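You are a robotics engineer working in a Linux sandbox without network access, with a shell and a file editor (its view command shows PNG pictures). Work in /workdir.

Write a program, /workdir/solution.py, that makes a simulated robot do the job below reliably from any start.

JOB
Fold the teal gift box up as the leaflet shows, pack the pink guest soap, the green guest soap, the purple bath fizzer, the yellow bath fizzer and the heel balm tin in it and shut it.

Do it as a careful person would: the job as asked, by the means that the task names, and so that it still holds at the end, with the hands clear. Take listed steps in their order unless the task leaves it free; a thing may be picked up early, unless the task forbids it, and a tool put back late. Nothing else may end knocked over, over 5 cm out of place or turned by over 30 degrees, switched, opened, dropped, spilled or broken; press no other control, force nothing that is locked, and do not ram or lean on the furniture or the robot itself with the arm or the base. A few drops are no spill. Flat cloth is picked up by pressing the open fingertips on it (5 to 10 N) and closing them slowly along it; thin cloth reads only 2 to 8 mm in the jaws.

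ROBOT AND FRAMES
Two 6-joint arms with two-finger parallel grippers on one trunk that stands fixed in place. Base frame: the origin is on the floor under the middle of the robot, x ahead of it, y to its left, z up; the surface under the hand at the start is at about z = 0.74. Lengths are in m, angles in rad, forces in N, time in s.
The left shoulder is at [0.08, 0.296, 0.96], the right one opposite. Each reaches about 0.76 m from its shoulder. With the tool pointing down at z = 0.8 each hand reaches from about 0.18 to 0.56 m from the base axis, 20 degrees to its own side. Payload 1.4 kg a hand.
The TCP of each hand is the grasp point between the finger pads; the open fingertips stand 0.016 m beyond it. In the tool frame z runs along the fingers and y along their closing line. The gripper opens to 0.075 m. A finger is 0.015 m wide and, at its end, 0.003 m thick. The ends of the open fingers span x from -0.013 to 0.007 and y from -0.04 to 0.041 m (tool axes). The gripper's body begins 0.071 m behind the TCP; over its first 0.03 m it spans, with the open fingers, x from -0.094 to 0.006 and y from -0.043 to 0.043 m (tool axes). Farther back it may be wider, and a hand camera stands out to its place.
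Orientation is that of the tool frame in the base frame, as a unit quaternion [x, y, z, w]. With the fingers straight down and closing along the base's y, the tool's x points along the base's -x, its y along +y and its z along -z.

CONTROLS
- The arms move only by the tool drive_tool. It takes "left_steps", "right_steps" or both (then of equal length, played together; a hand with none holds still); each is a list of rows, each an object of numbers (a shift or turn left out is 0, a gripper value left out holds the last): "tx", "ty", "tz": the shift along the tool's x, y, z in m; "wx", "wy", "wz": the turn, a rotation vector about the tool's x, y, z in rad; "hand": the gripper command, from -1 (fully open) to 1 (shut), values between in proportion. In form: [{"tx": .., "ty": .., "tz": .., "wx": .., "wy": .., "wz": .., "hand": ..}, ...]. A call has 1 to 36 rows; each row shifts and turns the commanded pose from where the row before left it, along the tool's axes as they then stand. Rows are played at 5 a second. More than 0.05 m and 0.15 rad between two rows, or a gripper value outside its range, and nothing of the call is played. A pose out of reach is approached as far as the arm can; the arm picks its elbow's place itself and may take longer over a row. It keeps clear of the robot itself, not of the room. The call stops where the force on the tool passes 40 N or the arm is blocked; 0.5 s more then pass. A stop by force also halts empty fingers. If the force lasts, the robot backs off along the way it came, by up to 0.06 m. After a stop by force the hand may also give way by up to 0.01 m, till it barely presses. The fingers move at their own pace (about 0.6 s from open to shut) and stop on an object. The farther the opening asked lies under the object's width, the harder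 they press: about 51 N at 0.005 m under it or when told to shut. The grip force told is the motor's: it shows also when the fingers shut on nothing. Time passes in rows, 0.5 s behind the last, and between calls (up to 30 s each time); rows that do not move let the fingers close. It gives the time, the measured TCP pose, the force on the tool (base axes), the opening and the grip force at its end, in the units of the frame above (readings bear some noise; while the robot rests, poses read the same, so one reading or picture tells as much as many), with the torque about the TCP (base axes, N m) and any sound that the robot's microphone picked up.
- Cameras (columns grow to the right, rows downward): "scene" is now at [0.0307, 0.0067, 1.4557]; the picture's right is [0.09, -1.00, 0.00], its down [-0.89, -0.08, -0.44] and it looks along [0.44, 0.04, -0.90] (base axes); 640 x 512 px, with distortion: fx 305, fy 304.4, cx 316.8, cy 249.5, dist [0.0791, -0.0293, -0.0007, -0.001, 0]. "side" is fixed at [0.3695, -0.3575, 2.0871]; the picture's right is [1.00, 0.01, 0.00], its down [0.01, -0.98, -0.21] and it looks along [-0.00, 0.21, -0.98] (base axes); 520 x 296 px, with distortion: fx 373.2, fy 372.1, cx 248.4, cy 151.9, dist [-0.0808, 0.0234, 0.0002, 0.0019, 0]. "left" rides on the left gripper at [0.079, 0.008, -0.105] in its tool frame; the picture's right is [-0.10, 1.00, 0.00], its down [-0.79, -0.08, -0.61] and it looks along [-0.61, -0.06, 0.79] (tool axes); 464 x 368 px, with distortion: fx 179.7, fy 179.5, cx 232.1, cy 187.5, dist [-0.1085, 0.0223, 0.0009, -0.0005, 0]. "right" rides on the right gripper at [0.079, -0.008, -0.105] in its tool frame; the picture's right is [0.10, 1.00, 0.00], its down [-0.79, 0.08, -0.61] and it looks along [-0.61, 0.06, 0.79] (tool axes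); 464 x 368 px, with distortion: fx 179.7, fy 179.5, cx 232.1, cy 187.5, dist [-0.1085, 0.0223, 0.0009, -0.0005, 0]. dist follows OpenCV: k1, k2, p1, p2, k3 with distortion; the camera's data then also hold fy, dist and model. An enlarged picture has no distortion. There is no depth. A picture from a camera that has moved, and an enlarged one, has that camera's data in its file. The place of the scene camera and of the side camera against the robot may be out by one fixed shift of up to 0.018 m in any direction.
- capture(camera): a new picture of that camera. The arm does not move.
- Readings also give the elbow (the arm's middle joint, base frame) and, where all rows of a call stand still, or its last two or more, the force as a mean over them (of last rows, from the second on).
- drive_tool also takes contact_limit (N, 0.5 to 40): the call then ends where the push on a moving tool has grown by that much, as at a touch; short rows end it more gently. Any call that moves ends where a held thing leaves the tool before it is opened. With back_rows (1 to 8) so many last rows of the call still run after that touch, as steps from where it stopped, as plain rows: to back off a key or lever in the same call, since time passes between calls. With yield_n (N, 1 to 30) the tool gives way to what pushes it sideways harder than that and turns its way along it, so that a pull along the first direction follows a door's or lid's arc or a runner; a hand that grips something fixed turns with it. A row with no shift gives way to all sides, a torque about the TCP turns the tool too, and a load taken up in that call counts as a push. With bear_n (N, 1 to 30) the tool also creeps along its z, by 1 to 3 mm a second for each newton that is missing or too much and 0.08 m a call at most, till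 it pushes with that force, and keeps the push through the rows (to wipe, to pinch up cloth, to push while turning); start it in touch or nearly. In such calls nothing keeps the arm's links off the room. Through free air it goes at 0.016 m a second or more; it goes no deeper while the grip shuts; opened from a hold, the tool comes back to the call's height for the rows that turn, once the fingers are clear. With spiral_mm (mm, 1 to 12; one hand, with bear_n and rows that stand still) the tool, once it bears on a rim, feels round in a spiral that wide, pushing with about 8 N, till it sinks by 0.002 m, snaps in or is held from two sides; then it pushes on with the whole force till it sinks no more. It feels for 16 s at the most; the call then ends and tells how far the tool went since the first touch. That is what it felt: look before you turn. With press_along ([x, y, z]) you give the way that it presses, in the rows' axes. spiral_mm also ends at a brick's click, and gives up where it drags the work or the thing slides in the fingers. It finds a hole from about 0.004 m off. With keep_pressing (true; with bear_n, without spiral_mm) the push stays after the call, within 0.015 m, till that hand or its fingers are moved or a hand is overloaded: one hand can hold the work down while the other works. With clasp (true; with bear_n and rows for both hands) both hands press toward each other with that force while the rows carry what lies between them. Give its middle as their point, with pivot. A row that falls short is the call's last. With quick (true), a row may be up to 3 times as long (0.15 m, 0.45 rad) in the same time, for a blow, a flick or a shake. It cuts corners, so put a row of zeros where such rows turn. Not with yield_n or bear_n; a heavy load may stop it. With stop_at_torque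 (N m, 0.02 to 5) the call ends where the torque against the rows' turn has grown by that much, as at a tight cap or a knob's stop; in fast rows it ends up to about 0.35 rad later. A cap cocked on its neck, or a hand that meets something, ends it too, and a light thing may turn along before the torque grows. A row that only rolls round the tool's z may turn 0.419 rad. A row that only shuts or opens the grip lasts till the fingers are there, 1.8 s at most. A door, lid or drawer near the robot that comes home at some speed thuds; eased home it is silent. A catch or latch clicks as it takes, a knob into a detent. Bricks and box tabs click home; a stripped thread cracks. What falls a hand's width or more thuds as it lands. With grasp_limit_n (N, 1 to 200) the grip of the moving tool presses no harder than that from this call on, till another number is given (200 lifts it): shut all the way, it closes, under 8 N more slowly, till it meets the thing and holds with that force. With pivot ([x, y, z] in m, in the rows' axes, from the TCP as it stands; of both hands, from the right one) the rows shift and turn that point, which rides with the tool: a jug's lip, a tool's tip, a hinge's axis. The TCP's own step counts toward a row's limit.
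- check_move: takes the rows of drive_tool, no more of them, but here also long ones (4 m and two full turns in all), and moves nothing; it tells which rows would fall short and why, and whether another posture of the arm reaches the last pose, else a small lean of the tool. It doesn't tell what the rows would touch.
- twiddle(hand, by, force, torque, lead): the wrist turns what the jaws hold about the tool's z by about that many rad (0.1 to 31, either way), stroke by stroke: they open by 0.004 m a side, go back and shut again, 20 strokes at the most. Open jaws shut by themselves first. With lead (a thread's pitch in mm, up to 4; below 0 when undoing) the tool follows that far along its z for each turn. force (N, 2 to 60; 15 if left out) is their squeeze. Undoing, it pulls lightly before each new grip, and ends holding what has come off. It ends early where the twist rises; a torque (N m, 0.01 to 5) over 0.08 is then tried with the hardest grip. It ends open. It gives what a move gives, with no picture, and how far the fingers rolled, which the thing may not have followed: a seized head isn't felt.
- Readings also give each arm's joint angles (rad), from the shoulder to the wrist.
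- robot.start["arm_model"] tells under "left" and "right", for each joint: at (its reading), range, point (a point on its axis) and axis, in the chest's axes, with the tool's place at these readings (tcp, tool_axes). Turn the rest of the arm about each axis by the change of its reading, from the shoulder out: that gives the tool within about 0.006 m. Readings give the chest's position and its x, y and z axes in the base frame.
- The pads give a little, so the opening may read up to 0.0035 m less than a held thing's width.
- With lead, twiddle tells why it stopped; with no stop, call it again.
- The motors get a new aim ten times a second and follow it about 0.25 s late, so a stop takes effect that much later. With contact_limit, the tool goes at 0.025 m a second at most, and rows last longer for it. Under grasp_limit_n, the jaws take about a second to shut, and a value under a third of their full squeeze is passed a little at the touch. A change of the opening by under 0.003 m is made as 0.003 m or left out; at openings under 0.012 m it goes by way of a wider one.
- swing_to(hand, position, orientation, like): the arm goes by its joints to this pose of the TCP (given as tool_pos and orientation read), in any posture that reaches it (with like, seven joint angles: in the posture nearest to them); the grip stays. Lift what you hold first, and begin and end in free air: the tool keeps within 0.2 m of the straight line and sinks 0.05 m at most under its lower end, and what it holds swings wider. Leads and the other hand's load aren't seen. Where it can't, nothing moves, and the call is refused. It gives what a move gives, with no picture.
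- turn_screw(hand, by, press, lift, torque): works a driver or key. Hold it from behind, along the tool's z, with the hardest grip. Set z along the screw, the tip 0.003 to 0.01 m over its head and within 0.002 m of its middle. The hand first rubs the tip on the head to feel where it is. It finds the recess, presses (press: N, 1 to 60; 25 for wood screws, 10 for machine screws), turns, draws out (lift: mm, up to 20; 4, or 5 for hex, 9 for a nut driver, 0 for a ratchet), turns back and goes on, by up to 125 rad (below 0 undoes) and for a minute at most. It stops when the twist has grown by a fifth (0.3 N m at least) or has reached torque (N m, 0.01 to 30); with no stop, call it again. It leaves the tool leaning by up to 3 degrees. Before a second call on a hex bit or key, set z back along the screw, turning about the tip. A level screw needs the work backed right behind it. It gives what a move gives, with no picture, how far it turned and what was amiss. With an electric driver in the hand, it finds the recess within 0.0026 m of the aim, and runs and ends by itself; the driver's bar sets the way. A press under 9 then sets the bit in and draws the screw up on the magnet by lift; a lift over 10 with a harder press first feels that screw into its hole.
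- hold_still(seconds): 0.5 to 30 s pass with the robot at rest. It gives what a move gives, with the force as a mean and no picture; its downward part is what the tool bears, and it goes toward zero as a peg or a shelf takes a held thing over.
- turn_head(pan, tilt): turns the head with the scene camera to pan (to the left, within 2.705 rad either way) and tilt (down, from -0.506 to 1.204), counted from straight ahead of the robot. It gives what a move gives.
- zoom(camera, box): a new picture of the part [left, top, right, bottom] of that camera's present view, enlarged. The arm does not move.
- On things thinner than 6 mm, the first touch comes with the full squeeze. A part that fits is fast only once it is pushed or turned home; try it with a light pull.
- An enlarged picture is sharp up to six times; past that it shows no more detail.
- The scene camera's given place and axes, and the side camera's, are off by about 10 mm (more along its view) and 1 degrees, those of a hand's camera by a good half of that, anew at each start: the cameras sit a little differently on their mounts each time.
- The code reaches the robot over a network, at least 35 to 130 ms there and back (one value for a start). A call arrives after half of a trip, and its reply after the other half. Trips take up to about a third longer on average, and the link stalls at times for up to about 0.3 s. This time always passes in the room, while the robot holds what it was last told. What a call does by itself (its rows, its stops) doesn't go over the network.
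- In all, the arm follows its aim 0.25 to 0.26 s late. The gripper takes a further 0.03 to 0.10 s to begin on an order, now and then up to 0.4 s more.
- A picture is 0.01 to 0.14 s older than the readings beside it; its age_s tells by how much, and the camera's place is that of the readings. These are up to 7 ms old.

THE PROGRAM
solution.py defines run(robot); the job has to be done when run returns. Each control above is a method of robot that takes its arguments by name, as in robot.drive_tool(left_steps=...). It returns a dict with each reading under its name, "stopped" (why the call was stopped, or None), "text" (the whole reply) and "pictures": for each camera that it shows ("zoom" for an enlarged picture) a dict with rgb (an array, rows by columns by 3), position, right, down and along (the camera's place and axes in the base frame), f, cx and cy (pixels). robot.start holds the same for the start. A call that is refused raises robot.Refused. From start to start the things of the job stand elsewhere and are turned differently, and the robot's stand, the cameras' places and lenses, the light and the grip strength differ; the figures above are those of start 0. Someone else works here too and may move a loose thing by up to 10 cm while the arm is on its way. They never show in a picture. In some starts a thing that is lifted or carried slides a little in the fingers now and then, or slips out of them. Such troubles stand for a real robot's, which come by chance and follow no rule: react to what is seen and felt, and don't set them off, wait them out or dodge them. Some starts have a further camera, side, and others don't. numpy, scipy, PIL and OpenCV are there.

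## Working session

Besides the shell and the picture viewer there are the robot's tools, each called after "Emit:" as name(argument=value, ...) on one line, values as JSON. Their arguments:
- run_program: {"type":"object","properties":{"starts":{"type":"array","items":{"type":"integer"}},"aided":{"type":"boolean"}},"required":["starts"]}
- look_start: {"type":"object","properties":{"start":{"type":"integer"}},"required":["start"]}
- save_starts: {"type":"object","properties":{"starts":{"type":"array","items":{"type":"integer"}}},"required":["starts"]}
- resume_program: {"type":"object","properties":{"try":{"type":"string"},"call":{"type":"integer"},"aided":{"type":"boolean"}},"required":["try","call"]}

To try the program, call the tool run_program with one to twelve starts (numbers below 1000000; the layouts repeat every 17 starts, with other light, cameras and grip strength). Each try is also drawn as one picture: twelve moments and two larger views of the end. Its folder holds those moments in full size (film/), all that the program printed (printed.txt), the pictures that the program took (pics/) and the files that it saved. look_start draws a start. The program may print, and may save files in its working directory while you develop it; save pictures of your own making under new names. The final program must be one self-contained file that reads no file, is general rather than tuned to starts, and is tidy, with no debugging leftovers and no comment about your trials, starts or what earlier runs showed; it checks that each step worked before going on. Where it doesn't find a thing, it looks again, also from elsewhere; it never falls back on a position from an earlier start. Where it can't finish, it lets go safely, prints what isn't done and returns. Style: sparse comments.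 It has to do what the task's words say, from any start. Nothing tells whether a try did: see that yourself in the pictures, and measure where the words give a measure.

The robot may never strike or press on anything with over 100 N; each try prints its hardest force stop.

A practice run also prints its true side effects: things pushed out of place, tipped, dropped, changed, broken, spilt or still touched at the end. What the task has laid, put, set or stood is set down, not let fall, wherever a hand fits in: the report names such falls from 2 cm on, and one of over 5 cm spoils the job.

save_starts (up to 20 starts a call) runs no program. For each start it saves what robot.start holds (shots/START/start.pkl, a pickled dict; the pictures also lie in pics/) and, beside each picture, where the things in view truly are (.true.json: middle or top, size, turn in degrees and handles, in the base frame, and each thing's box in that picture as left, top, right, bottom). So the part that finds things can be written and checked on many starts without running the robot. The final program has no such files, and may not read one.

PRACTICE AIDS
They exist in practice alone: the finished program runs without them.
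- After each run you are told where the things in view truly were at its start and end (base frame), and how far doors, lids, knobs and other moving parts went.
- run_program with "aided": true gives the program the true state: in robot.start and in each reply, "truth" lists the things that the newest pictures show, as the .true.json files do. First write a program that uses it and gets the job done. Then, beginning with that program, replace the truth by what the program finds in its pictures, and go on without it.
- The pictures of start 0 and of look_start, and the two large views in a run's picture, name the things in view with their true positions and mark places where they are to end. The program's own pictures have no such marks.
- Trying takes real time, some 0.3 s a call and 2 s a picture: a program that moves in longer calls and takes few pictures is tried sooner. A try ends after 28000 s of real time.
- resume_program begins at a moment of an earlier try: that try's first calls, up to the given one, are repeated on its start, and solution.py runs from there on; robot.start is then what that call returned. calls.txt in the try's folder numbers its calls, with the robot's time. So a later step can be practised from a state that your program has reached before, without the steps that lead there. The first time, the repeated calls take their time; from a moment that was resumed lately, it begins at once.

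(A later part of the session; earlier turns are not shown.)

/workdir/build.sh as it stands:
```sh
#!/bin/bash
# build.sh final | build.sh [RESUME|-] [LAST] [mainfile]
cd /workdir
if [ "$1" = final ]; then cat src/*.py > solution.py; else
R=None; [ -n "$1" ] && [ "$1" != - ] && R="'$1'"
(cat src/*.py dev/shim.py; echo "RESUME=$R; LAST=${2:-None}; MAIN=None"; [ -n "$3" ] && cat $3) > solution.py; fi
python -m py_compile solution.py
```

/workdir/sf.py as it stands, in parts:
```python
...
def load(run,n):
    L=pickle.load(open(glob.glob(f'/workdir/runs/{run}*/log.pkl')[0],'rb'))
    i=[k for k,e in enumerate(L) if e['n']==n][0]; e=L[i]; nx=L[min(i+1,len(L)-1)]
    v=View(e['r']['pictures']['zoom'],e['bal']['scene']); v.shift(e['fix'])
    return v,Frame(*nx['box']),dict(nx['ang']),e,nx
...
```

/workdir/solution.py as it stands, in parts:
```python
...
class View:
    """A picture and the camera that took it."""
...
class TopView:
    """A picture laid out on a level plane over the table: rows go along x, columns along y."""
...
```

View /tmp/m.png

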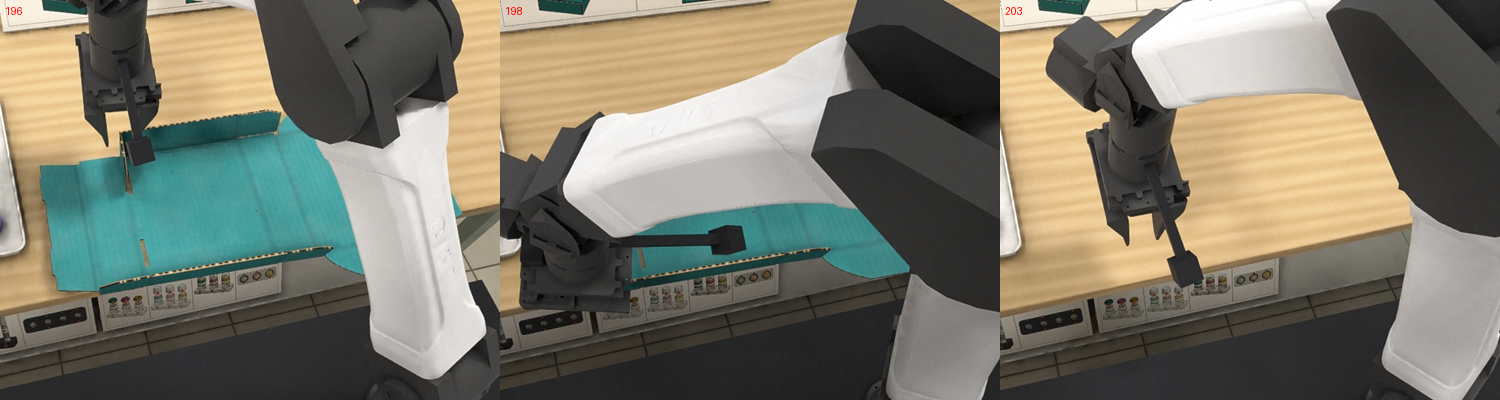

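```bash
cd /workdir; cat src/50_things.py; cat src/90_run.py
```

```text
TRAY = np.array([250.0, 170.0])
THICKNESS = 19


class Treat(NamedTuple):
    """Something to pack: its size, its colour (hue, leeway, least saturation), its place in the box, and how far
    the hand leans to reach there."""
    name: str
    width: float
    length: float
    colour: tuple
    place: tuple
    lean: float


TREATS = (Treat('heel balm tin', 42, 42, None, (50, -26), 25),
          Treat('purple bath fizzer', 40, 40, (265, 25, 0.18), (0, -36), 18),
          Treat('yellow bath fizzer', 40, 40, (52, 10, 0.5), (-50, -26), 15),
          Treat('green guest soap', 36, 54, (90, 28, 0.18), (36, 29), 20),
          Treat('pink guest soap', 36, 54, (342, 24, 0.14), (-36, 29), 15))


class Spot(Frame):
    """Where a treat is, the bearing of its length, whether it lies flat rather than tilted or on edge, and whether
    its looks alone tell it from other things."""

    def __init__(self, x, y, yaw=0.0, flat=True, plain=True):
        super().__init__(x, y, yaw)
        self.flat, self.plain = flat, plain


class TopView:
    """A picture laid out on a level plane over the table: rows go along x, columns along y."""

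    def __init__(self, view, pitch, height=0, low=(100, -750), high=(800, 550)):
        self.pitch, self.low = pitch, np.array(low, float)
        x, y = np.meshgrid(*(np.arange(a, b, pitch) for a, b in zip(low, high)), indexing='ij')
        self.points = np.dstack([x, y])
        uv, seen = view.project(ROOM.world(np.c_[x.ravel(), y.ravel(), np.full(x.size, height)]))
        uv[~seen] = -9
        self.rgb = cv2.remap(view.rgb, np.float32(uv).reshape(*x.shape, 2), None, cv2.INTER_LINEAR)

    def stencil(self, outlines, yaw, radius):
        n = int(radius / self.pitch)
        mask = np.zeros((2 * n + 1, 2 * n + 1), np.float32)
        for outline in outlines:
            cells = np.asarray(outline) @ about(EZ, yaw)[:2, :2].T / self.pitch + n
            cv2.fillPoly(mask, [np.rint(cells[:, ::-1] * 16).astype(np.int32)], 1, shift=4)
        return mask

    def best_place(self, evidence, stencil, yaws, allowed=True):
        """The frame at which the stencil covers most of the evidence, and how much that is."""
        found = []
        for yaw in yaws:
            score = cv2.filter2D(np.float32(evidence), -1, stencil(yaw), borderType=cv2.BORDER_CONSTANT) * allowed
            found.append((Frame(*self.points.reshape(-1, 2)[score.argmax()], yaw), score.max()))
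        return max(found, key=lambda f: f[1])


def oblong(size):
    return np.array([(1, 1), (1, -1), (-1, -1), (-1, 1)]) * size / 2


def spot_box(view, angles):
    top = TopView(view, 4)
    outlines = [(np.array(PANELS[name][3]) @ R.T[:2] + t)[:, :2] for name, (R, t) in fold(angles).items()]
    frame, score = top.best_place(1.0 * is_teal(top.rgb) - is_wood(top.rgb),
                                  lambda yaw: top.stencil(outlines, yaw, 350), range(-60, 61, 3))
    return frame if score > 0.6 * top.stencil(outlines, 0, 350).sum() else None


def find_label(view, near, reach):
    """The tin's lid is a colourless label with dark print, in a darker ring."""
    top = TopView(view, 1, 21, near - reach - 22, near + reach + 22)
    light = np.log(top.rgb.min(2) + 8)
    tint = cv2.blur(np.ptp(np.log(np.minimum(top.rgb, view.white) + 8), axis=2), (27, 27))
    x, y = np.mgrid[-22:23, -22:23]
    radius, sector = np.hypot(x, y), np.degrees(np.arctan2(y, x)) % 360 // 45

    def mean(inner, outer, part=True):
        kernel = np.float32((radius >= inner) & (radius <= outer) & part)
        return cv2.filter2D(light, -1, kernel / kernel.sum())

    label = np.array([mean(13.5, 16.5, sector == k) for k in range(8)])
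    ring = np.array([mean(18, 20.5, sector == k) for k in range(8)])
    score = np.minimum(label - ring, 0.5).mean(0) - label.std(0) + 2 * np.minimum(label.mean(0) - mean(0, 10), 0.08)
    score -= np.maximum(tint - 0.1, 0)
    cell = np.unravel_index(score.argmax(), score.shape)
    return Spot(*top.points[cell]) if score[cell] > (0.38 if reach > 30 else 0.25) else None


def coloured(hue, saturation, value, wanted, leeway, least):
    """Where a colour surely is, and ever wider guesses at it, each with a rank. Overexposed parts fade, drift in
    hue, or burn out and leave a gap."""
    off_hue, strength = abs((hue - wanted + 180) % 360 - 180) / leeway, saturation / least * (value > 0.15)
    guesses = []
    for fade, drift, gap in ((1, 1, 1), (0.8, 1, 1), (0.6, 1.3, 1), (0.45, 1.9, 1), (0.2, 1.9, 1), (0.2, 1.2, 17),
                             (0, np.inf, 1)):
        mask = (off_hue < 1) & (strength > 1) | (value > 0.9) & (off_hue < drift) & (strength >= fade)
        guesses.append((1 - opened(~mask, gap), value + fade / 2))
    return (off_hue < 1) & (strength > 0.8), guesses


def grey(saturation, value):
    """The same for the tin's bare metal, which is darker than the tray."""
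    guesses = [((saturation < 0.25) & (value < most), 1 - saturation) for most in (0.9, 0.75, 0.6, 0.45)]
    return (saturation < 0.13) & (abs(value - 0.5) < 0.35), guesses


def find_treat(view, treat, near, reach):
    """The treat's spot, if that is within reach of the given place."""
    if not treat.colour and (spot := find_label(view, near, reach)):
        return spot
    top = TopView(view, 1, 13 if treat.colour else 20, near - reach - 35, near + reach + 35)
    hsv = cv2.split(cv2.cvtColor(np.minimum(cv2.blur(top.rgb, (3, 3)) / view.white, 1), cv2.COLOR_RGB2HSV))
    core, guesses = coloured(*hsv, *treat.colour) if treat.colour else grey(*hsv[1:])
    core, camera, found = opened(core, 5), ROOM.local(view.p), []
    for mask, rank in guesses:
        for contour in cv2.findContours(opened(mask, 5), cv2.RETR_LIST, cv2.CHAIN_APPROX_NONE)[0]:
            middle, size, yaw = cv2.minAreaRect(np.float32(contour[:, 0, ::-1] + top.low))
            excess = np.sort(size) - (treat.width, treat.length)
            solid = cv2.contourArea(contour[::-1], True) > 0.9 * cv2.contourArea(cv2.convexHull(contour))
            fitting = min(size) > THICKNESS - 5 and excess[1] > -9 and excess.max() < 20
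            if (solid and fitting and abs(middle - near).max() < reach
                    and core[cv2.fillPoly(0 * core, [contour], 1) > 0].mean() > 0.08):
                yaw, flat = (yaw + 90 * (size[1] > size[0]) + 90) % 180 - 90, excess.min() > -6
                higher = 8 if treat.colour and not flat else 0
                spot = Spot(*middle + higher * (camera[:2] - middle) / camera[2], yaw, flat, flat and treat.colour)
                found.append((rank[tuple(np.int32(middle - top.low))] + 2 * flat, spot))
    return max(found, key=lambda f: f[0])[1] if found else None


def find_tray(view, near):
    top = TopView(view, 2, 6, near - 240, near + 240)
    pale = np.where(is_wood(top.rgb) | is_teal(top.rgb), -1, 1) * top.rgb.any(2)

    def stencil(yaw):
        return 2 * top.stencil([oblong(TRAY)], yaw, 180) - top.stencil([oblong(TRAY + 30)], yaw, 180)

    allowed = np.linalg.norm(top.points - near, axis=2) < 130
    frame, _ = top.best_place(pale, stencil, range(-88, 90, 4), allowed)
    frame, score = top.best_place(pale, stencil, frame.yaw + np.arange(-2, 2.1, 0.5), allowed)
    return frame if score > 0.8 * abs(stencil(0)).sum() else None


class FreeTable(TopView):
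    """Where the table is bare but for the box and the tray, and where other teal things are, as on the leaflet."""

    def __init__(self, view, box, tray):
        super().__init__(view, 4)
        smooth = cv2.blur(self.rgb, (3, 3))
        covered = np.zeros(smooth.shape[:2], np.uint8)
        for frame, outline in [(box, panel[3]) for panel in PANELS.values()] + [(tray, oblong(TRAY))]:
            corners = ROOM.local(frame.world(np.c_[outline, np.zeros(len(outline))]))
            cells = [np.int32(self.cell(corner)[::-1]) for corner in corners]
            cv2.fillPoly(covered, [np.array(cells)], 1)
            cv2.polylines(covered, [np.array(cells)], True, 1, 7)
        self.blocked = opened(~(is_wood(smooth) & (blueness(smooth) < -0.17)) & (covered == 0), 4)
        self.room = self.pitch * cv2.distanceTransform(1 - self.blocked, cv2.DIST_L2, 5)
        self.teal = grown((blueness(self.rgb) > 0.1) & (covered == 0), 5) & self.blocked

    def decoys(self, view):
        corners = ROOM.world(np.c_[oblong(200) + (400, 0), np.zeros(4)])
        cells = (1000 * corners[:, :2] - self.low)[:, ::-1] / self.pitch
        warp = cv2.getPerspectiveTransform(np.float32(cells), np.float32(view.project(corners)[0]))
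        return cv2.warpPerspective(self.teal, warp, view.rgb.shape[1::-1])

    def cell(self, point):
        cell = np.rint((np.array(point[:2]) - self.low) / self.pitch).astype(int)
        return tuple(np.clip(cell, 0, np.array(self.rgb.shape[:2]) - 1))

    def bare(self, spot):
        return not self.blocked[self.cell(spot.at)]

    def place_for_tray(self, tray, least_y):
        """A place for the tray at least so far left, with room for the hand at its left rim, and easy to reach."""
        stencil = self.stencil([oblong(TRAY + (20, 70)) + (0, 25)], tray.yaw, 210)
        overlap = cv2.filter2D(np.float32(self.blocked), -1, stencil)
        cost = overlap + np.linalg.norm(self.points - (min(tray.at[0], 470), least_y), axis=2)
        cost[self.points[..., 1] < least_y] = np.inf
        return Frame(*self.points.reshape(-1, 2)[cost.argmin()], tray.yaw)


class Job(Folder, Packer):
    def get_ready(self):
        self.find_box()
        self.origin = np.zeros(2)
        for hand in HANDS:
            self.calibrate(hand)
        self.survey()

    def steps(self):
        return [('find the box and the tray', self.get_ready),
                ('make room for folding', self.make_room),
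                ('fold the sides up', self.fold_sides),
                ('fold the ears in', self.fold_ears),
                ('raise the front wall', self.raise_front),
                ('roll the inner wall over and lock its tabs', self.lock_front),
                ("fold the lid's wings and flap up", self.fold_lid),
                ('raise the back wall', self.raise_back),
                ('pack the treats', self.pack),
                ('shut the lid', self.shut_lid),
                ('put the tray back', self.put_tray_back)]

    def work_through(self, step):
        """A step that snags between its own attempts is taken up again from where things stand."""
        for _ in range(2):
            try:
                return step()
            except Snag:
                self.set_down()
        step()


def run(robot):
    job = Job(Rig(robot))
    steps = job.steps()
    try:
        while steps:
            job.work_through(steps[0][1])
            steps.pop(0)
        print('The box is folded, packed and shut.')
    except (Snag, Stuck, robot.Refused) as trouble:
        print(f'Stopped: {trouble}. Not done: ' + '; '.join(name for name, _ in steps) + '.')
        job.set_down()
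    try:
        job.rig.park(*HANDS)
    except Snag as trouble:
        print(f'The hands are not parked: {trouble}.')
```

```bash
cd /workdir; ls shots | tr '\n' ' '; python - <<'E'
import json,glob
f=sorted(glob.glob('shots/1/pics/*scene.true.json')+glob.glob('shots/1/*scene*.true.json'))
print(f)
d=json.load(open(f[0]))
print(type(d), [ (t.get('name')) for t in (d if isinstance(d,list) else d.get('things',d))])
E
cat runs/122_start1049/printed.txt | head; ls runs/122_start1049/pics | head -5; grep -n "origin" runs/122_start1049/trace.txt | head
```

```text
0 1 10 11 12 13 14 15 16 2 3 4 5 6 7 8 9 ['shots/1/pics/000_scene.true.json']
<class 'dict'> ['teal gift box', 'pink guest soap', 'teal gift box inside', 'green guest soap', 'purple bath fizzer', 'yellow bath fizzer', 'heel balm tin', 'teal gift box right side', 'teal gift box right front ear', 'teal gift box front wall', 'teal gift box wall top', 'teal gift box inner wall', 'teal gift box right back ear', 'teal gift box back wall', 'teal gift box left side', 'teal gift box left front ear']
1@61 2@68 3@178 GAVE UP 220 Stuck('the near front ear does not stay in')
000_left.json
000_left.png
000_right.json
000_right.png
000_scene.json
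```

```bash
cd /workdir; ./build.sh final >/dev/null; cat > te.py <<'E'
import pickle,numpy as np,cv2,importlib
import solution as S
from PIL import Image
tiles=[]
for s in range(17):
    st=pickle.load(open(f'shots/{s}/start.pkl','rb'))
    v=S.View(st['pictures']['scene'])
    t=S.TopView(v,2,0,(100,-560),(700,360))
    im=np.uint8(np.clip(t.rgb,0,255))[::-1,::-1].copy()
    for x in (250,290,385):
        r=im.shape[0]-1-(x-100)//2; im[r,::4]=(255,0,0)
    for y in (-200,-85):
        c=im.shape[1]-1-(y+560)//2; im[::4,c]=(0,0,255)
    cv2.putText(im,str(s),(5,20),0,0.7,(255,0,0),2)
    tiles.append(im)
tiles.append(0*tiles[0])
Image.fromarray(np.vstack([np.hstack(tiles[i:i+3]) for i in range(0,18,3)])).save('/tmp/te.png')
E
python te.py
```

```text
(no output)
```

View /tmp/te.png

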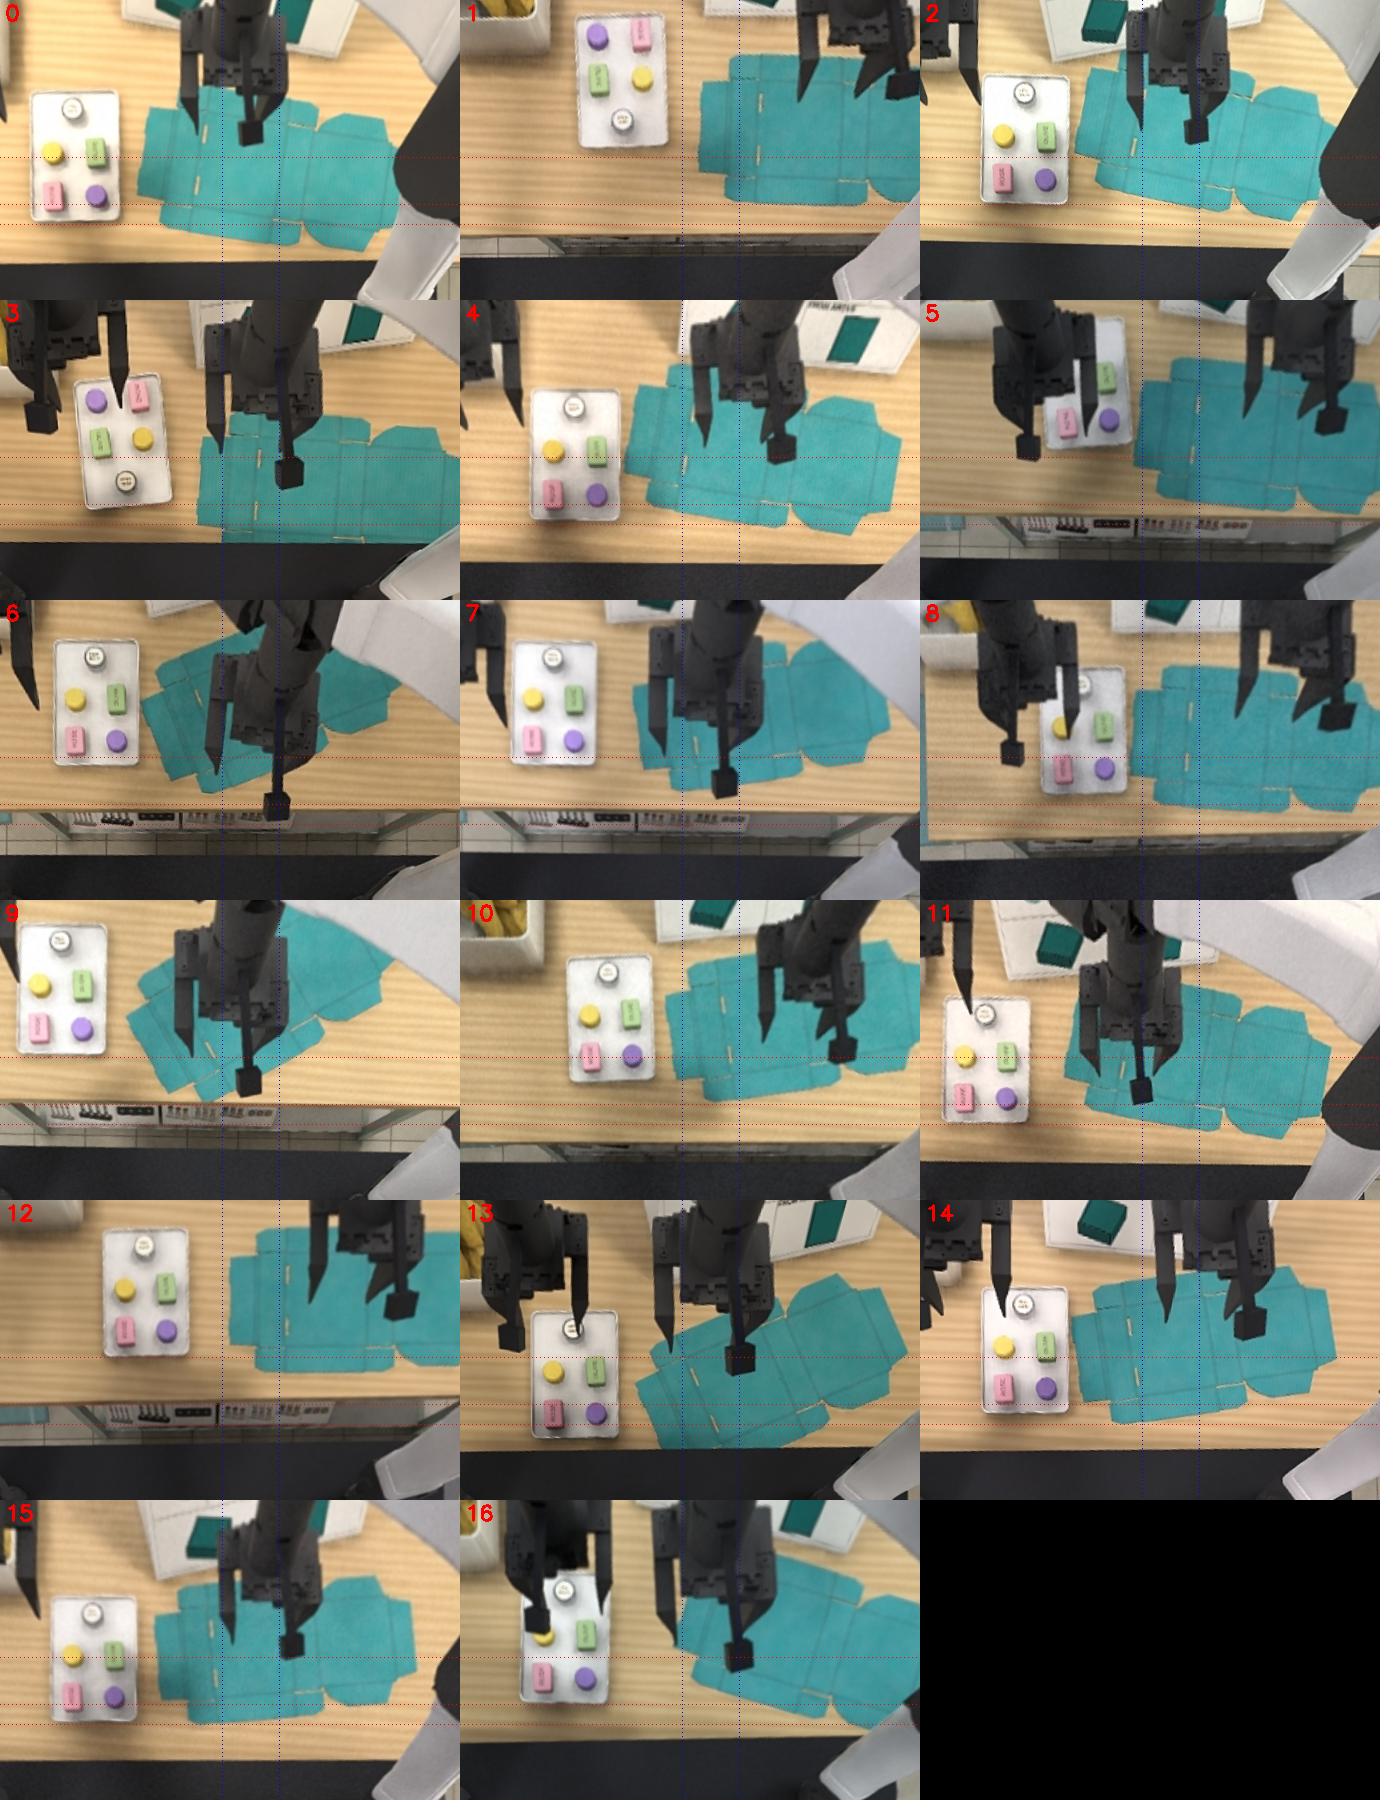

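```bash
cd /workdir; for r in 122_start341 119_start341 122_start1049; do echo == $r; grep -E "slide|MARK|fit " runs/$r/trace.txt | cut -c1-150 | head -32; done
```

```text
== 122_start341
   fit 422,-329,-2 moved[-5.6  0.5  1.4] err[0. 0. 0.] mis=0.000 d=0.3 
   fit 423,-329,-2 moved[ 0.2 -0.2  0. ] err[ 0.2 -0.2  0. ] mis=0.000 d=0.2 
   fit 423,-329,-2 moved[0. 0. 0.] err[ 0.2 -0.2  0. ] mis=0.000 d=0.2 
MARK 1 61 t 81.2
#62 slide_tray  l 17,424,33 e=2,-1,3 F=-1,1,1 w=24.1/0  
#63 slide_tray  l 15,425,30 e=0,0,0 F=-1,0,-0 w=24.1/0  
#64 slide_tray  l 18,424,9 e=3,-0,4 F=-1,0,1 w=2.5/34  
#65 slide_tray  l -52,504,63 e=-1,-2,-2 F=0,-0,-1 w=24.5/0  
MARK 2 68 t 100.0
   fit 422,-329,-2 moved[-0.8  0.1  0.1] err[-0.6 -0.   0.1] mis=0.000 d=0.3 ns18
   fit 424,-330,-2 moved[ 2.7 -0.3  0. ] err[ 0.1 -0.4  0.1] mis=0.000 d=0.3 ns36
   fit 422,-332,-2 moved[-2.7 -2.6 -0.5] err[0.3 0.1 0.6] mis=0.003 d=0.3 ns85
#102 slide  r -93,-40,26 e=1,0,-1 F=-0,0,0 w=2.5/28 [428,-323,-3 t0]  
#103 slide  r -99,-40,89 e=0,-0,-2 F=1,-1,-1 w=30.2/0 [387,-205,-8 t0]  
   fit 380,-215,-7 moved[ 3.4 -1.  -0.2] err[-1.6 -0.2  0.4] mis=0.002 d=0.3 ns81/84
   fit 375,-216,-6 moved[-4.7 -1.9  0.8] err[-0.5  0.5  0.2] mis=0.002 d=0.3 ns83 fs21/26
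   fit 371,-216,-6 moved[-4.3 -0.9  0.3] err[-1.   0.1  0.5] mis=0.001 d=0.3 ns83 fs31/44
   fit 344,-224,-5 moved[-26.  -10.4   1.5] err[ 2.1 -1.3  0. ] mis=0.007 d=0.3 ns82 fs68/82
   fit 334,-221,-4 moved[-10.1   2.2   0.6] err[-1.8 -0.2  0.6] mis=0.002 d=0.3 ns82 fs35/46
   fit 317,-223,-4 moved[-16.9  -3.6   0.5] err[ 2.1 -0.4  0. ] mis=0.008 d=0.5 ns68/83 fs65/78
   fit 320,-225,-3 moved[ 3.3 -1.6  0.3] err[-0.7 -0.3  0.3] mis=0.001 d=0.3 ns81 fs81/84
   fit 321,-228,-3 moved[ 1.  -2.8  0.4] err[-0.9 -0.1  0.7] mis=0.001 d=0.3 ns81 fs81/84
MARK 3 173 t 298.6
   fit 320,-228,-3 moved[-0.8 -0.3  0.2] err[-1.7 -0.4  0.9] mis=0.001 d=0.4 ns81 fs80 inner20
   fit 322,-235,1 moved[ 2.1 -6.8  3.4] err[-1.   0.7  0.3] mis=0.001 d=0.4 ns82 fs83 inner22 ffe87
   fit 322,-234,0 moved[ 0.5  0.9 -0.3] err[-0.5  1.6  0. ] mis=0.006 d=0.8 ns82 fs83 inner22? ffe87? nfe0/-9?
   fit 322,-236,1 moved[ 0.3 -0.5 -0.1] err[-0.7  0.2  0.2] mis=0.001 d=0.3 ns82 fs83 inner21 ffe87 nfe-8
   fit 322,-234,0 moved[ 0.3  1.4 -0.2] err[-0.5  1.6 -0. ] mis=0.007 d=0.7 ns82 fs81/84 inner21? ffe87? nfe-8?
   fit 323,-236,1 moved[ 0.6 -0.3  0.1] err[-0.2 -0.1  0.3] mis=0.001 d=0.4 ns82 fs82 inner20 ffe86 nfe-8
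   fit 323,-234,0 moved[ 0.1  2.  -0.4] err[-0.1  1.9 -0.2] mis=0.008 d=0.7 ns81 fs81/84 inner20? ffe86? nfe-8?
   fit 322,-236,1 moved[-0.7  0.4 -0.1] err[-0.8  0.2  0.2] mis=0.001 d=0.3 ns82 fs83 inner21 ffe87 nfe-8
   fit 322,-233,0 moved[ 0.5  2.3 -0.4] err[-0.3  2.6 -0.2] mis=0.006 d=0.7 ns81 fs80/84 inner21? ffe87? nfe-8?
== 119_start341
   fit 422,-329,-2 moved[-5.7  0.4  1.4] err[0. 0. 0.] mis=0.000 d=0.3 
   fit 422,-329,-2 moved[ 0. -0. -0.] err[ 0. -0. -0.] mis=0.000 d=0.2 
   fit 422,-329,-2 moved[ 0.   0.1 -0. ] err[ 0.1  0.1 -0. ] mis=0.000 d=0.2 
MARK 1 62 t 82.7
#63 slide_tray  l 17,424,34 e=2,0,4 F=1,0,-0 w=24.1/0  
#64 slide_tray  l 15,424,30 e=0,0,0 F=-2,1,0 w=24.1/0  
#65 slide_tray  l 18,424,9 e=3,-0,4 F=-1,0,2 w=2.5/34  
#66 slide_tray  l -54,505,62 e=-2,-1,-3 F=-0,1,-1 w=23.4/0  
MARK 2 69 t 101.6
   fit 422,-329,-2 moved[-0.8 -0.   0.1] err[0.3 0.1 0.1] mis=0.000 d=0.3 ns18
   fit 424,-330,-2 moved[ 2.  -0.3  0. ] err[ 0.3 -0.3  0.1] mis=0.000 d=0.3 ns36
   fit 421,-331,-2 moved[-2.9 -1.4 -0.2] err[0.4 0.3 0.9] mis=0.003 d=0.3 ns83
#103 slide  r -92,-40,27 e=2,-0,1 F=-1,-0,0 w=2.5/28 [429,-322,-3 t0]  
#104 slide  r -99,-42,90 e=0,-2,-1 F=0,-1,-2 w=30.2/0 [386,-207,-8 t0]  
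   fit 380,-216,-7 moved[ 3.5 -2.3 -0.1] err[-0.6  0.5  0.5] mis=0.000 d=0.3 ns81
   fit 374,-218,-7 moved[-6.1 -2.2 -0. ] err[0.1 0.1 0.5] mis=0.000 d=0.3 ns82 fs18/26
   fit 371,-218,-7 moved[-2.9 -0.6  0.1] err[-0.8 -0.1  0.7] mis=0.000 d=0.3 ns82 fs26/44
   fit 342,-226,-6 moved[-27.7 -11.5   1.1] err[ 0.3 -0.  -0.2] mis=0.008 d=0.3 ns80 fs66/82
   fit 337,-224,-5 moved[-5.4  1.8  0.4] err[ 0.1 -0.7  0.2] mis=0.000 d=0.3 ns80 fs44
   fit 339,-227,-5 moved[ 3.  -2.9  0.7] err[-1.2  0.1 -0.1] mis=0.000 d=0.3 ns81 fs82
   fit 338,-229,-4 moved[-0.9 -2.5  0.5] err[-1.3 -0.4  0.4] mis=0.000 d=0.3 ns81 fs81/84
MARK 3 165 t 286.1
   fit 338,-230,-4 moved[-0.7 -1.3  0.2] err[-1.1 -0.6  0.6] mis=0.000 d=0.4 ns81 fs81 inner19
   fit 338,-239,-0 moved[ 0.8 -8.6  3.9] err[-1.  -0.2  0.6] mis=0.000 d=0.4 ns81 fs83 inner21 ffe86
   fit 334,-245,-4 moved[-3.7 -5.5 -3.5] err[-0.8  0.3  0.1] mis=0.000 d=0.4 ns83 fs71/84? inner20 ffe86? nfe85
   fit 338,-238,-7 moved[ 3.4  6.7 -3.8] err[-1.   0.7  0.3] mis=0.000 d=0.3 ns83 fs83 inner21 ffe86 nfe87 fbe87
   fit 330,-231,-3 moved[-8.7  6.1  4.4] err[-0.8 -0.1  0.6] mis=0.000 d=0.3 ns84 fs83 inner19 ffe86 nfe86 fbe87 nbe86
MARK 4 206 t 390.4
#211 slide  r 93,-21,28 e=-1,-1,2 F=-0,-0,1 w=2.5/29  
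#212 slide  r 99,-22,88 e=-1,-2,-3 F=-0,-0,-1 w=30.2/0 [383,-205,-4 t0]  
   fit 377,-214,-3 moved[ 0.3 -0.8  0.1] err[-0.5  0.4  0.7] mis=0.000 d=0.3 ns84 fs83 inner19 ffe86 nfe86 fbe87 nbe86
   fit 377,-214,-3 moved[ 0.1 -0.3 -0.3] err[-0.4  0.1  0.4] mis=0.000 d=0.3 ns84 fs83? inner26/18 ffe86? nfe85 fbe87? nbe85 front14
== 122_start1049
   fit 487,-260,0 moved[-1.2  2.   0.3] err[0. 0. 0.] mis=0.000 d=0.2 
   fit 487,-260,0 moved[-0.   0.2 -0. ] err[-0.   0.2 -0. ] mis=0.000 d=0.2 
   fit 487,-260,0 moved[ 0.  -0.1 -0. ] err[ 0.   0.1 -0. ] mis=0.000 d=0.2 
MARK 1 61 t 78.8
#62 slide_tray  l -64,441,32 e=2,-0,2 F=-1,1,1 w=24.1/0  
#63 slide_tray  l -65,441,31 e=0,0,1 F=0,1,0 w=24.1/0  
#64 slide_tray  l -64,441,8 e=2,1,3 F=-1,1,2 w=2.6/29  
#65 slide_tray  l -96,469,61 e=-2,1,-4 F=0,-0,-1 w=23.7/0  
MARK 2 68 t 94.8
   fit 485,-260,0 moved[-1.4  0.3  0.1] err[-0.4  0.4  0.1] mis=0.000 d=0.3 ns12
   fit 486,-260,0 moved[ 0.1 -0.2  0. ] err[-0.3  0.2  0.1] mis=0.000 d=0.3 ns23
   fit 489,-262,0 moved[ 3.2 -2.7 -0.2] err[ 0.8  0.5 -0.1] mis=0.000 d=0.3 ns81
#103 slide  r -93,-39,27 e=0,1,0 F=0,0,-0 w=2.2/29 [473,-279,-1 t0] ns=85 
#104 slide  r -100,-42,89 e=-1,-2,-2 F=0,-0,-3 w=30.3/0 [406,-203,-1 t0] ns=82 
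   fit 420,-188,-0 moved[ 4.7 -4.6 -0.3] err[ 0.1  0.6 -0.6] mis=0.000 d=0.3 ns81
   fit 420,-189,-1 moved[-0.1 -1.3 -0.4] err[ 0.   1.3 -0. ] mis=0.000 d=0.3 ns81
#122 slide  r -93,-39,27 e=0,1,1 F=1,0,0 w=2.2/28 [406,-204,-2 t0] ns=84 
#123 slide  r -99,-41,90 e=0,-1,-1 F=-0,-1,-1 w=30.3/0 [385,-199,-8 t0] ns=82 
   fit 399,-185,-7 moved[ 3.9 -1.   0.3] err[0.2 0.3 0. ] mis=0.000 d=0.3 ns81
   fit 398,-185,-6 moved[-1.2 -0.6  0.4] err[0.9 0.8 0.5] mis=0.000 d=0.3 ns81 fs18/22
   fit 395,-186,-6 moved[-3.2 -0.7  0.3] err[ 0.7  0.5 -0.2] mis=0.000 d=0.3 ns81 fs27/43
   fit 379,-187,-5 moved[-15.1  -3.3   1.4] err[ 2.3  3.1 -0.9] mis=0.008 d=0.4 ns80 fs53/79
   fit 376,-185,-4 moved[-3.1  1.8  0.7] err[-0.7  1.2 -0.2] mis=0.000 d=0.3 ns81 fs82
   fit 375,-186,-4 moved[-1.4 -0.4  0.2] err[-0.1  0.9  0.1] mis=0.000 d=0.3 ns80 fs82
MARK 3 178 t 305.4
   fit 375,-185,-4 moved[ 0.3  0.2 -0. ] err[0.2 0.1 0. ] mis=0.000 d=0.5 ns81 fs83 inner17/20
   fit 374,-192,-1 moved[-0.6 -6.3  2.5] err[ 0.1  0.9 -0.5] mis=0.000 d=0.5 ns80 fs84 inner20 ffe85
   fit 40,-470,-31 moved[-328.2 -284.6  -29.6] err[-189.1 -316.3   90.9] mis=0.000 d=8.7 ns80/92? fs84? inner18/14? ffe85? nfe0/38?
   fit 78,-373,-14 moved[-292.8 -187.3  -13. ] err[  57.5  -29.6 -106.5] mis=0.000 d=9.8 ns80/92? fs84? inner16? ffe85? nfe0/38?
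   fit 90,-393,-9 moved[ 17.2 -16.5   5.1] err[  69.6  -50.  -101.4] mis=0.000 d=8.5 ns80/92? fs78/84? inner10/14? ffe85? nfe0/38?
   fit 79,-378,-15 moved[ 2.8 -4.6 -0.4] err[  59.   -34.8 -106.9] mis=0.000 d=10.0 ns80/92? fs79/84? inner19/14? ffe85? nfe0/38?
   fit 95,-393,-8 moved[ 18.8 -10.5   6.1] err[  74.2  -50.  -100.8] mis=0.000 d=8.0 ns80/92? fs84? inner19/14? ffe89/86? nfe0/38?
```

```bash
cd /workdir; cat dry2.py; cat build.sh; cat dev/shim.py 2>/dev/null | head -150; ls dev
```

```text
"""dry2.py [layouts]: whole job on the fake robot"""
from dry import *
import json,glob
def truth(k):
    T={}
    for f in glob.glob(f'/workdir/shots/{k}/pics/*.true.json'):
        d=json.load(open(f)); d=d if isinstance(d,list) else d.get('things',d)
        T.update({t['name']:t for t in d})
    return T
Fr=lambda t,o=0:Spot(t['centre'][0]*1000,t['centre'][1]*1000,(t.get('yaw',0)+o+90)%180-90)
Bench.look=lambda s,*r:None; Bench.fit=lambda s,*a:False; Rig.zoom=lambda s,*a:None
class BF:
    def __init__(s,*a):pass
    def misfit(s): return 0
G['BoxFit']=BF; Bench.compare=lambda s,v:BF()
def after(name,f):
    old=getattr(Job,name)
    def _g(s,*a): r=old(s,*a); f(s,*a); return r
    setattr(Job,name,_g)
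after('lift',lambda s,c:s.angles.update({c.name:22}))
after('wedge',lambda s,c:s.angles.update({c.name:45}))
after('bend_over',lambda s,c:s.angles.update({c.name:85 if c.furthest>120 else 60}))
after('flatten',lambda s,c:s.angles.update({c.name:100}))
after('turn_ear',lambda s,sd,e,sy:s.angles.update({e:82}))
after('nudge_ear',lambda s,sx:s.angles.update({f"{'far' if sx>0 else 'near'} back ear":85}))
after('draw_home',lambda s:setattr(s.rig,'clicks',2))
after('put',lambda s,t,z,l:s.spots.update({t:s.box.moved(*t.place)}))
Job.check_hold=lambda s,*t:None; Rig.hand_view=lambda s,h:None; G['find_treat']=lambda v,t,*a:JOB[0].spots[t]
Rig.opening=lambda s,h:40 if h=='right' else 8
Job.find_treats=lambda s,*a:s.rig.park('left',height=95)
_m=Job.most_roll
def _mr(s,m,w):
    r=_m(s,m,w)
    if r<m: print(f'{where2()}{m:.0f}>{r:.0f}',end=' ')
    return r
Job.most_roll=_mr
def find_tray(s,near):
    new=Frame(*(2*near-s.tray.at[:2]),s.tray.yaw)
    for t in TREATS:
        if s.wall_distance(s.spots[t].at)>0: s.spots[t]=Spot(*(s.spots[t].at+new.at-s.tray.at)[:2],s.spots[t].yaw)
    s.tray=new; s.rig.park('left')
Job.find_tray=find_tray
def where2():
    f=sys._getframe(1)
    while f:
        if isinstance(f.f_locals.get('self'),Bench) and not f.f_code.co_name.startswith(('_','<')) and f.f_code.co_name not in('go','approach'):
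            c=f.f_locals.get('crease'); return f.f_code.co_name+(':'+sh(c.name) if c else '')
        f=f.f_back
    return ''
import dry; dry.where=where2
_gr=Job.grasp; GR=[]
def gr(s,t,sp):
    at,l=_gr(s,t,sp); x=-at.turn[:,0]; GR.append(f"{np.degrees(np.arctan2(x[1],x[0])):.0f}/{l}/{at.jaws}/{np.linalg.norm(at.point[:2]-sp.at[:2]):.0f}"); return at,l
Job.grasp=gr
if __name__=='__main__':
  for k in map(int,sys.argv[1:] or range(17)):
    T=truth(k); j=fresh(Fr(T['teal gift box'])); D['rows']=0
    j.spots={t:Fr(T[t.name],90) for t in TREATS}; j.tray=j.tray_home=Frame(*(j.spots[TREATS[2]].at+j.spots[TREATS[3]].at)[:2]/2,j.spots[TREATS[3]].yaw-3)
    j.table=FreeTable(View(Fake(k).start['pictures']['scene']),j.box,j.tray); j.table.blocked[:]=0; j.table.room[:]=100
    try:
        for name,step in j.steps()[1:]: step()
    except Stuck as e: print(e)
    print(k,I([*j.tray_home.at[:2],j.tray_home.yaw]),f"{D['rows']/5:.0f}s",report(),GR[::2],flush=True); GR.clear()
#!/bin/bash
# build.sh final | build.sh [RESUME|-] [LAST] [mainfile]
cd /workdir
if [ "$1" = final ]; then cat src/*.py > solution.py; else
R=None; [ -n "$1" ] && [ "$1" != - ] && R="'$1'"
(cat src/*.py dev/shim.py; echo "RESUME=$R; LAST=${2:-None}; MAIN=None"; [ -n "$3" ] && cat $3) > solution.py; fi
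python -m py_compile solution.py


import pickle, io, sys, time, traceback
np.set_printoptions(suppress=True,linewidth=200,precision=1)
TN={'front wall':'front','right side':'near side','left side':'far side','right front ear':'near front ear','left front ear':'far front ear','right back ear':'near back ear','left back ear':'far back ear','wall top':'top','inner wall':'inner','back wall':'back','lid':'lid','lid flap':'flap','right lid wing':'near wing','left lid wing':'far wing'}
sh=lambda n:''.join(w[0] for w in n.split()) if ' ' in n else n
D=dict(n=0,truth={},told={},tie=None); LOG=[]; JOB=[]; TR=[]
I=lambda v:','.join(f'{e:.0f}' for e in np.array(v)+0.0)
def tr(*a):
    TR.append(' '.join(map(str,a)))
def tbox():
    b=D['truth'].get('')
    return b and Frame(b['centre'][0]*1000,b['centre'][1]*1000,b['yaw']%360-180)
def where():
    f=sys._getframe(1); out=[]
    while f:
        if isinstance(f.f_locals.get('self'),Bench) and not f.f_code.co_name.startswith(('_','<','go')): out.append(f.f_code.co_name)
        f=f.f_back
    return out[0] if out else ''
def wrap(cls,name):
    def deco(f):
        old=getattr(cls,name); setattr(cls,name,lambda s,*a,**k:f(old,s,*a,**k))
    return deco
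@wrap(Rig,'call')
def _(old,s,control,**kw):
    r=old(s,control,**kw); D['n']+=1
    T={t['name'].replace('teal gift box','').strip():t for t in r.get('truth') or []}; D['truth'].update(T); D['fresh']=set(T)
    j=JOB[0]
    LOG.append(dict(n=D['n'],name=control,kw=kw,r={k:v for k,v in r.items() if k!='pictures' or control in('zoom','capture')},fix=s.scene_shift,bal=s.balance,box=j.box and (*j.box.at[:2],j.box.yaw),ang=dict(j.angles),loose=set(j.loose),pose={h:a.pose for h,a in s.arms.items()},err={h:a.error for h,a in s.arms.items()}))
    new={sh(TN[k]):t['now'] for k,t in sorted(T.items()) if k in TN and abs(t['now']-D['told'].get(sh(TN[k]),0))>1.5}; D['told'].update(new)
    txt=' '.join(f'{k}={v:.0f}' for k,v in new.items())
    if '' in T:
        b=tbox(); t=f"[{I([*b.at[:2],b.yaw])} t{T['']['tilt']}]"
        if t!=D.get('tb'): D['tb']=t; txt=t+' '+txt
    ex=' | '.join(l for l in r['text'].split('\n') if not l.startswith(('t:','left_','right_','chest','head pan','left joints allow','right joints allow','stops so far')))[:170] if control in('drive_tool','hold_still') else ''
    F=j.box or ROOM
    hs=' '.join(f"{h[0]} {I(F.local(a.tip))} e={I(F.R.T@(a.tip-s.goals[h].point)*1000)} F={I(F.R.T@a.force)} w={a.width*1000:.1f}/{s.reply[h+'_grasp_force']:.0f}" for h,a in s.arms.items() if h+'_steps' in kw or kw.get('hand')==h)
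    tr(f"#{D['n']} {where()} {'' if control=='drive_tool' else control}",hs,txt,ex)
    return r
@wrap(Rig,'plan')
def _(old,s,hand,frame,way,*a):
    rows=old(s,hand,frame,way,*a)
    if CHECK: CHECK(s,hand,rows)
    return rows
CHECK=None
@wrap(BoxFit,'misfit')
def _(old,s):
    m=old(s)
    if not s.doubt: TR[-1]+=f' glance={m:.3f}'; return m
    G,A=s.state(); T={TN[k]:t['now'] for k,t in D['truth'].items() if k in TN}; b=tbox(); e=''
    if b and '' in D['fresh']:
        if D['tie'] is None: D['tie']=(G.at,b.at,b.yaw-G.yaw)
        g0,b0,dy=D['tie']; e='err'+str(np.r_[(about(EZ,dy)@(G.at-g0)+b0-b.at)[:2],G.yaw+dy-b.yaw])
    tr(f"   fit {I([*G.at[:2],G.yaw])} moved{s.x[:3]} {e} mis={m:.3f} d={max(s.doubt['x'],s.doubt['y']):.1f}",' '.join(f"{sh(k)}{A[k]:.0f}"+(f"/{T[k]:.0f}" if k in T and abs(T[k]-A[k])>2.5 else '')+('?' if s.doubt[k]>3 else '') for k in s.loose))
    return m
@wrap(Arm,'learn')
def _(old,s,A,y,cov):
    k=np.repeat([1000,57.3],3) if len(y)==6 else 1; pre=y-A@s.error; r=old(s,A,y,cov); tr('   learn',pre*k,r*k); return r
class P(pickle.Pickler):
    def persistent_id(s,o):
        if isinstance(o,type) and globals().get(o.__name__) is o and o.__module__==Rig.__module__: return o.__name__
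        if o is JOB[0].rig.robot: return 'ROBOT'
class U(pickle.Unpickler):
    def persistent_load(s,n): return globals()[n]
def mark(name):
    j=JOB[0]; j.rig.wait(0.5); P(open(f'mark_{D["n"]}.pkl','wb')).dump((j,D,name)); tr('MARK',name,D['n'],'t',j.rig.reply['t'])
    print(f"{name}@{D['n']}",end=' ')
def run(robot):
    global ROBOT
    ROBOT=robot; first=0
    if RESUME:
        j,d,first=min((U(open(f'/workdir/runs/{r}.pkl','rb')).load() for r in RESUME.split(',')),key=lambda m:abs(m[0].rig.reply['t']-robot.start['t'])); D.update(d)
    else: j=Job(Rig(robot))
    JOB.append(j)
    try:
        if MAIN: MAIN(j)
        else:
            for k,(name,step) in list(enumerate(j.steps()))[first:LAST]:
                step(); mark(k+1)
    except (Snag,Stuck) as e:
        print('GAVE UP',D['n'],repr(e)); tr('GAVE UP',repr(e))
    except Exception as e: print('CRASH',D['n'],repr(e)); tr(traceback.format_exc()[-1500:])
    finally:
        pickle.dump(LOG,open('log.pkl','wb')); open('trace.txt','w').write('\n'.join(TR)+'\n')
arm.py
base.py
box.py
e.py
e1.py
e2.py
errfit.py
errfit2.py
exp_lib.py
flatfit.py
guardfit.py
hull.py
kp.py
m1.py
m_drop.py
m_resync.py
m_snag.py
m_tin.py
ops.py
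plant.py
probe.py
reach.py
rect0.py
shim.py
tmpfit.py
view.py
```

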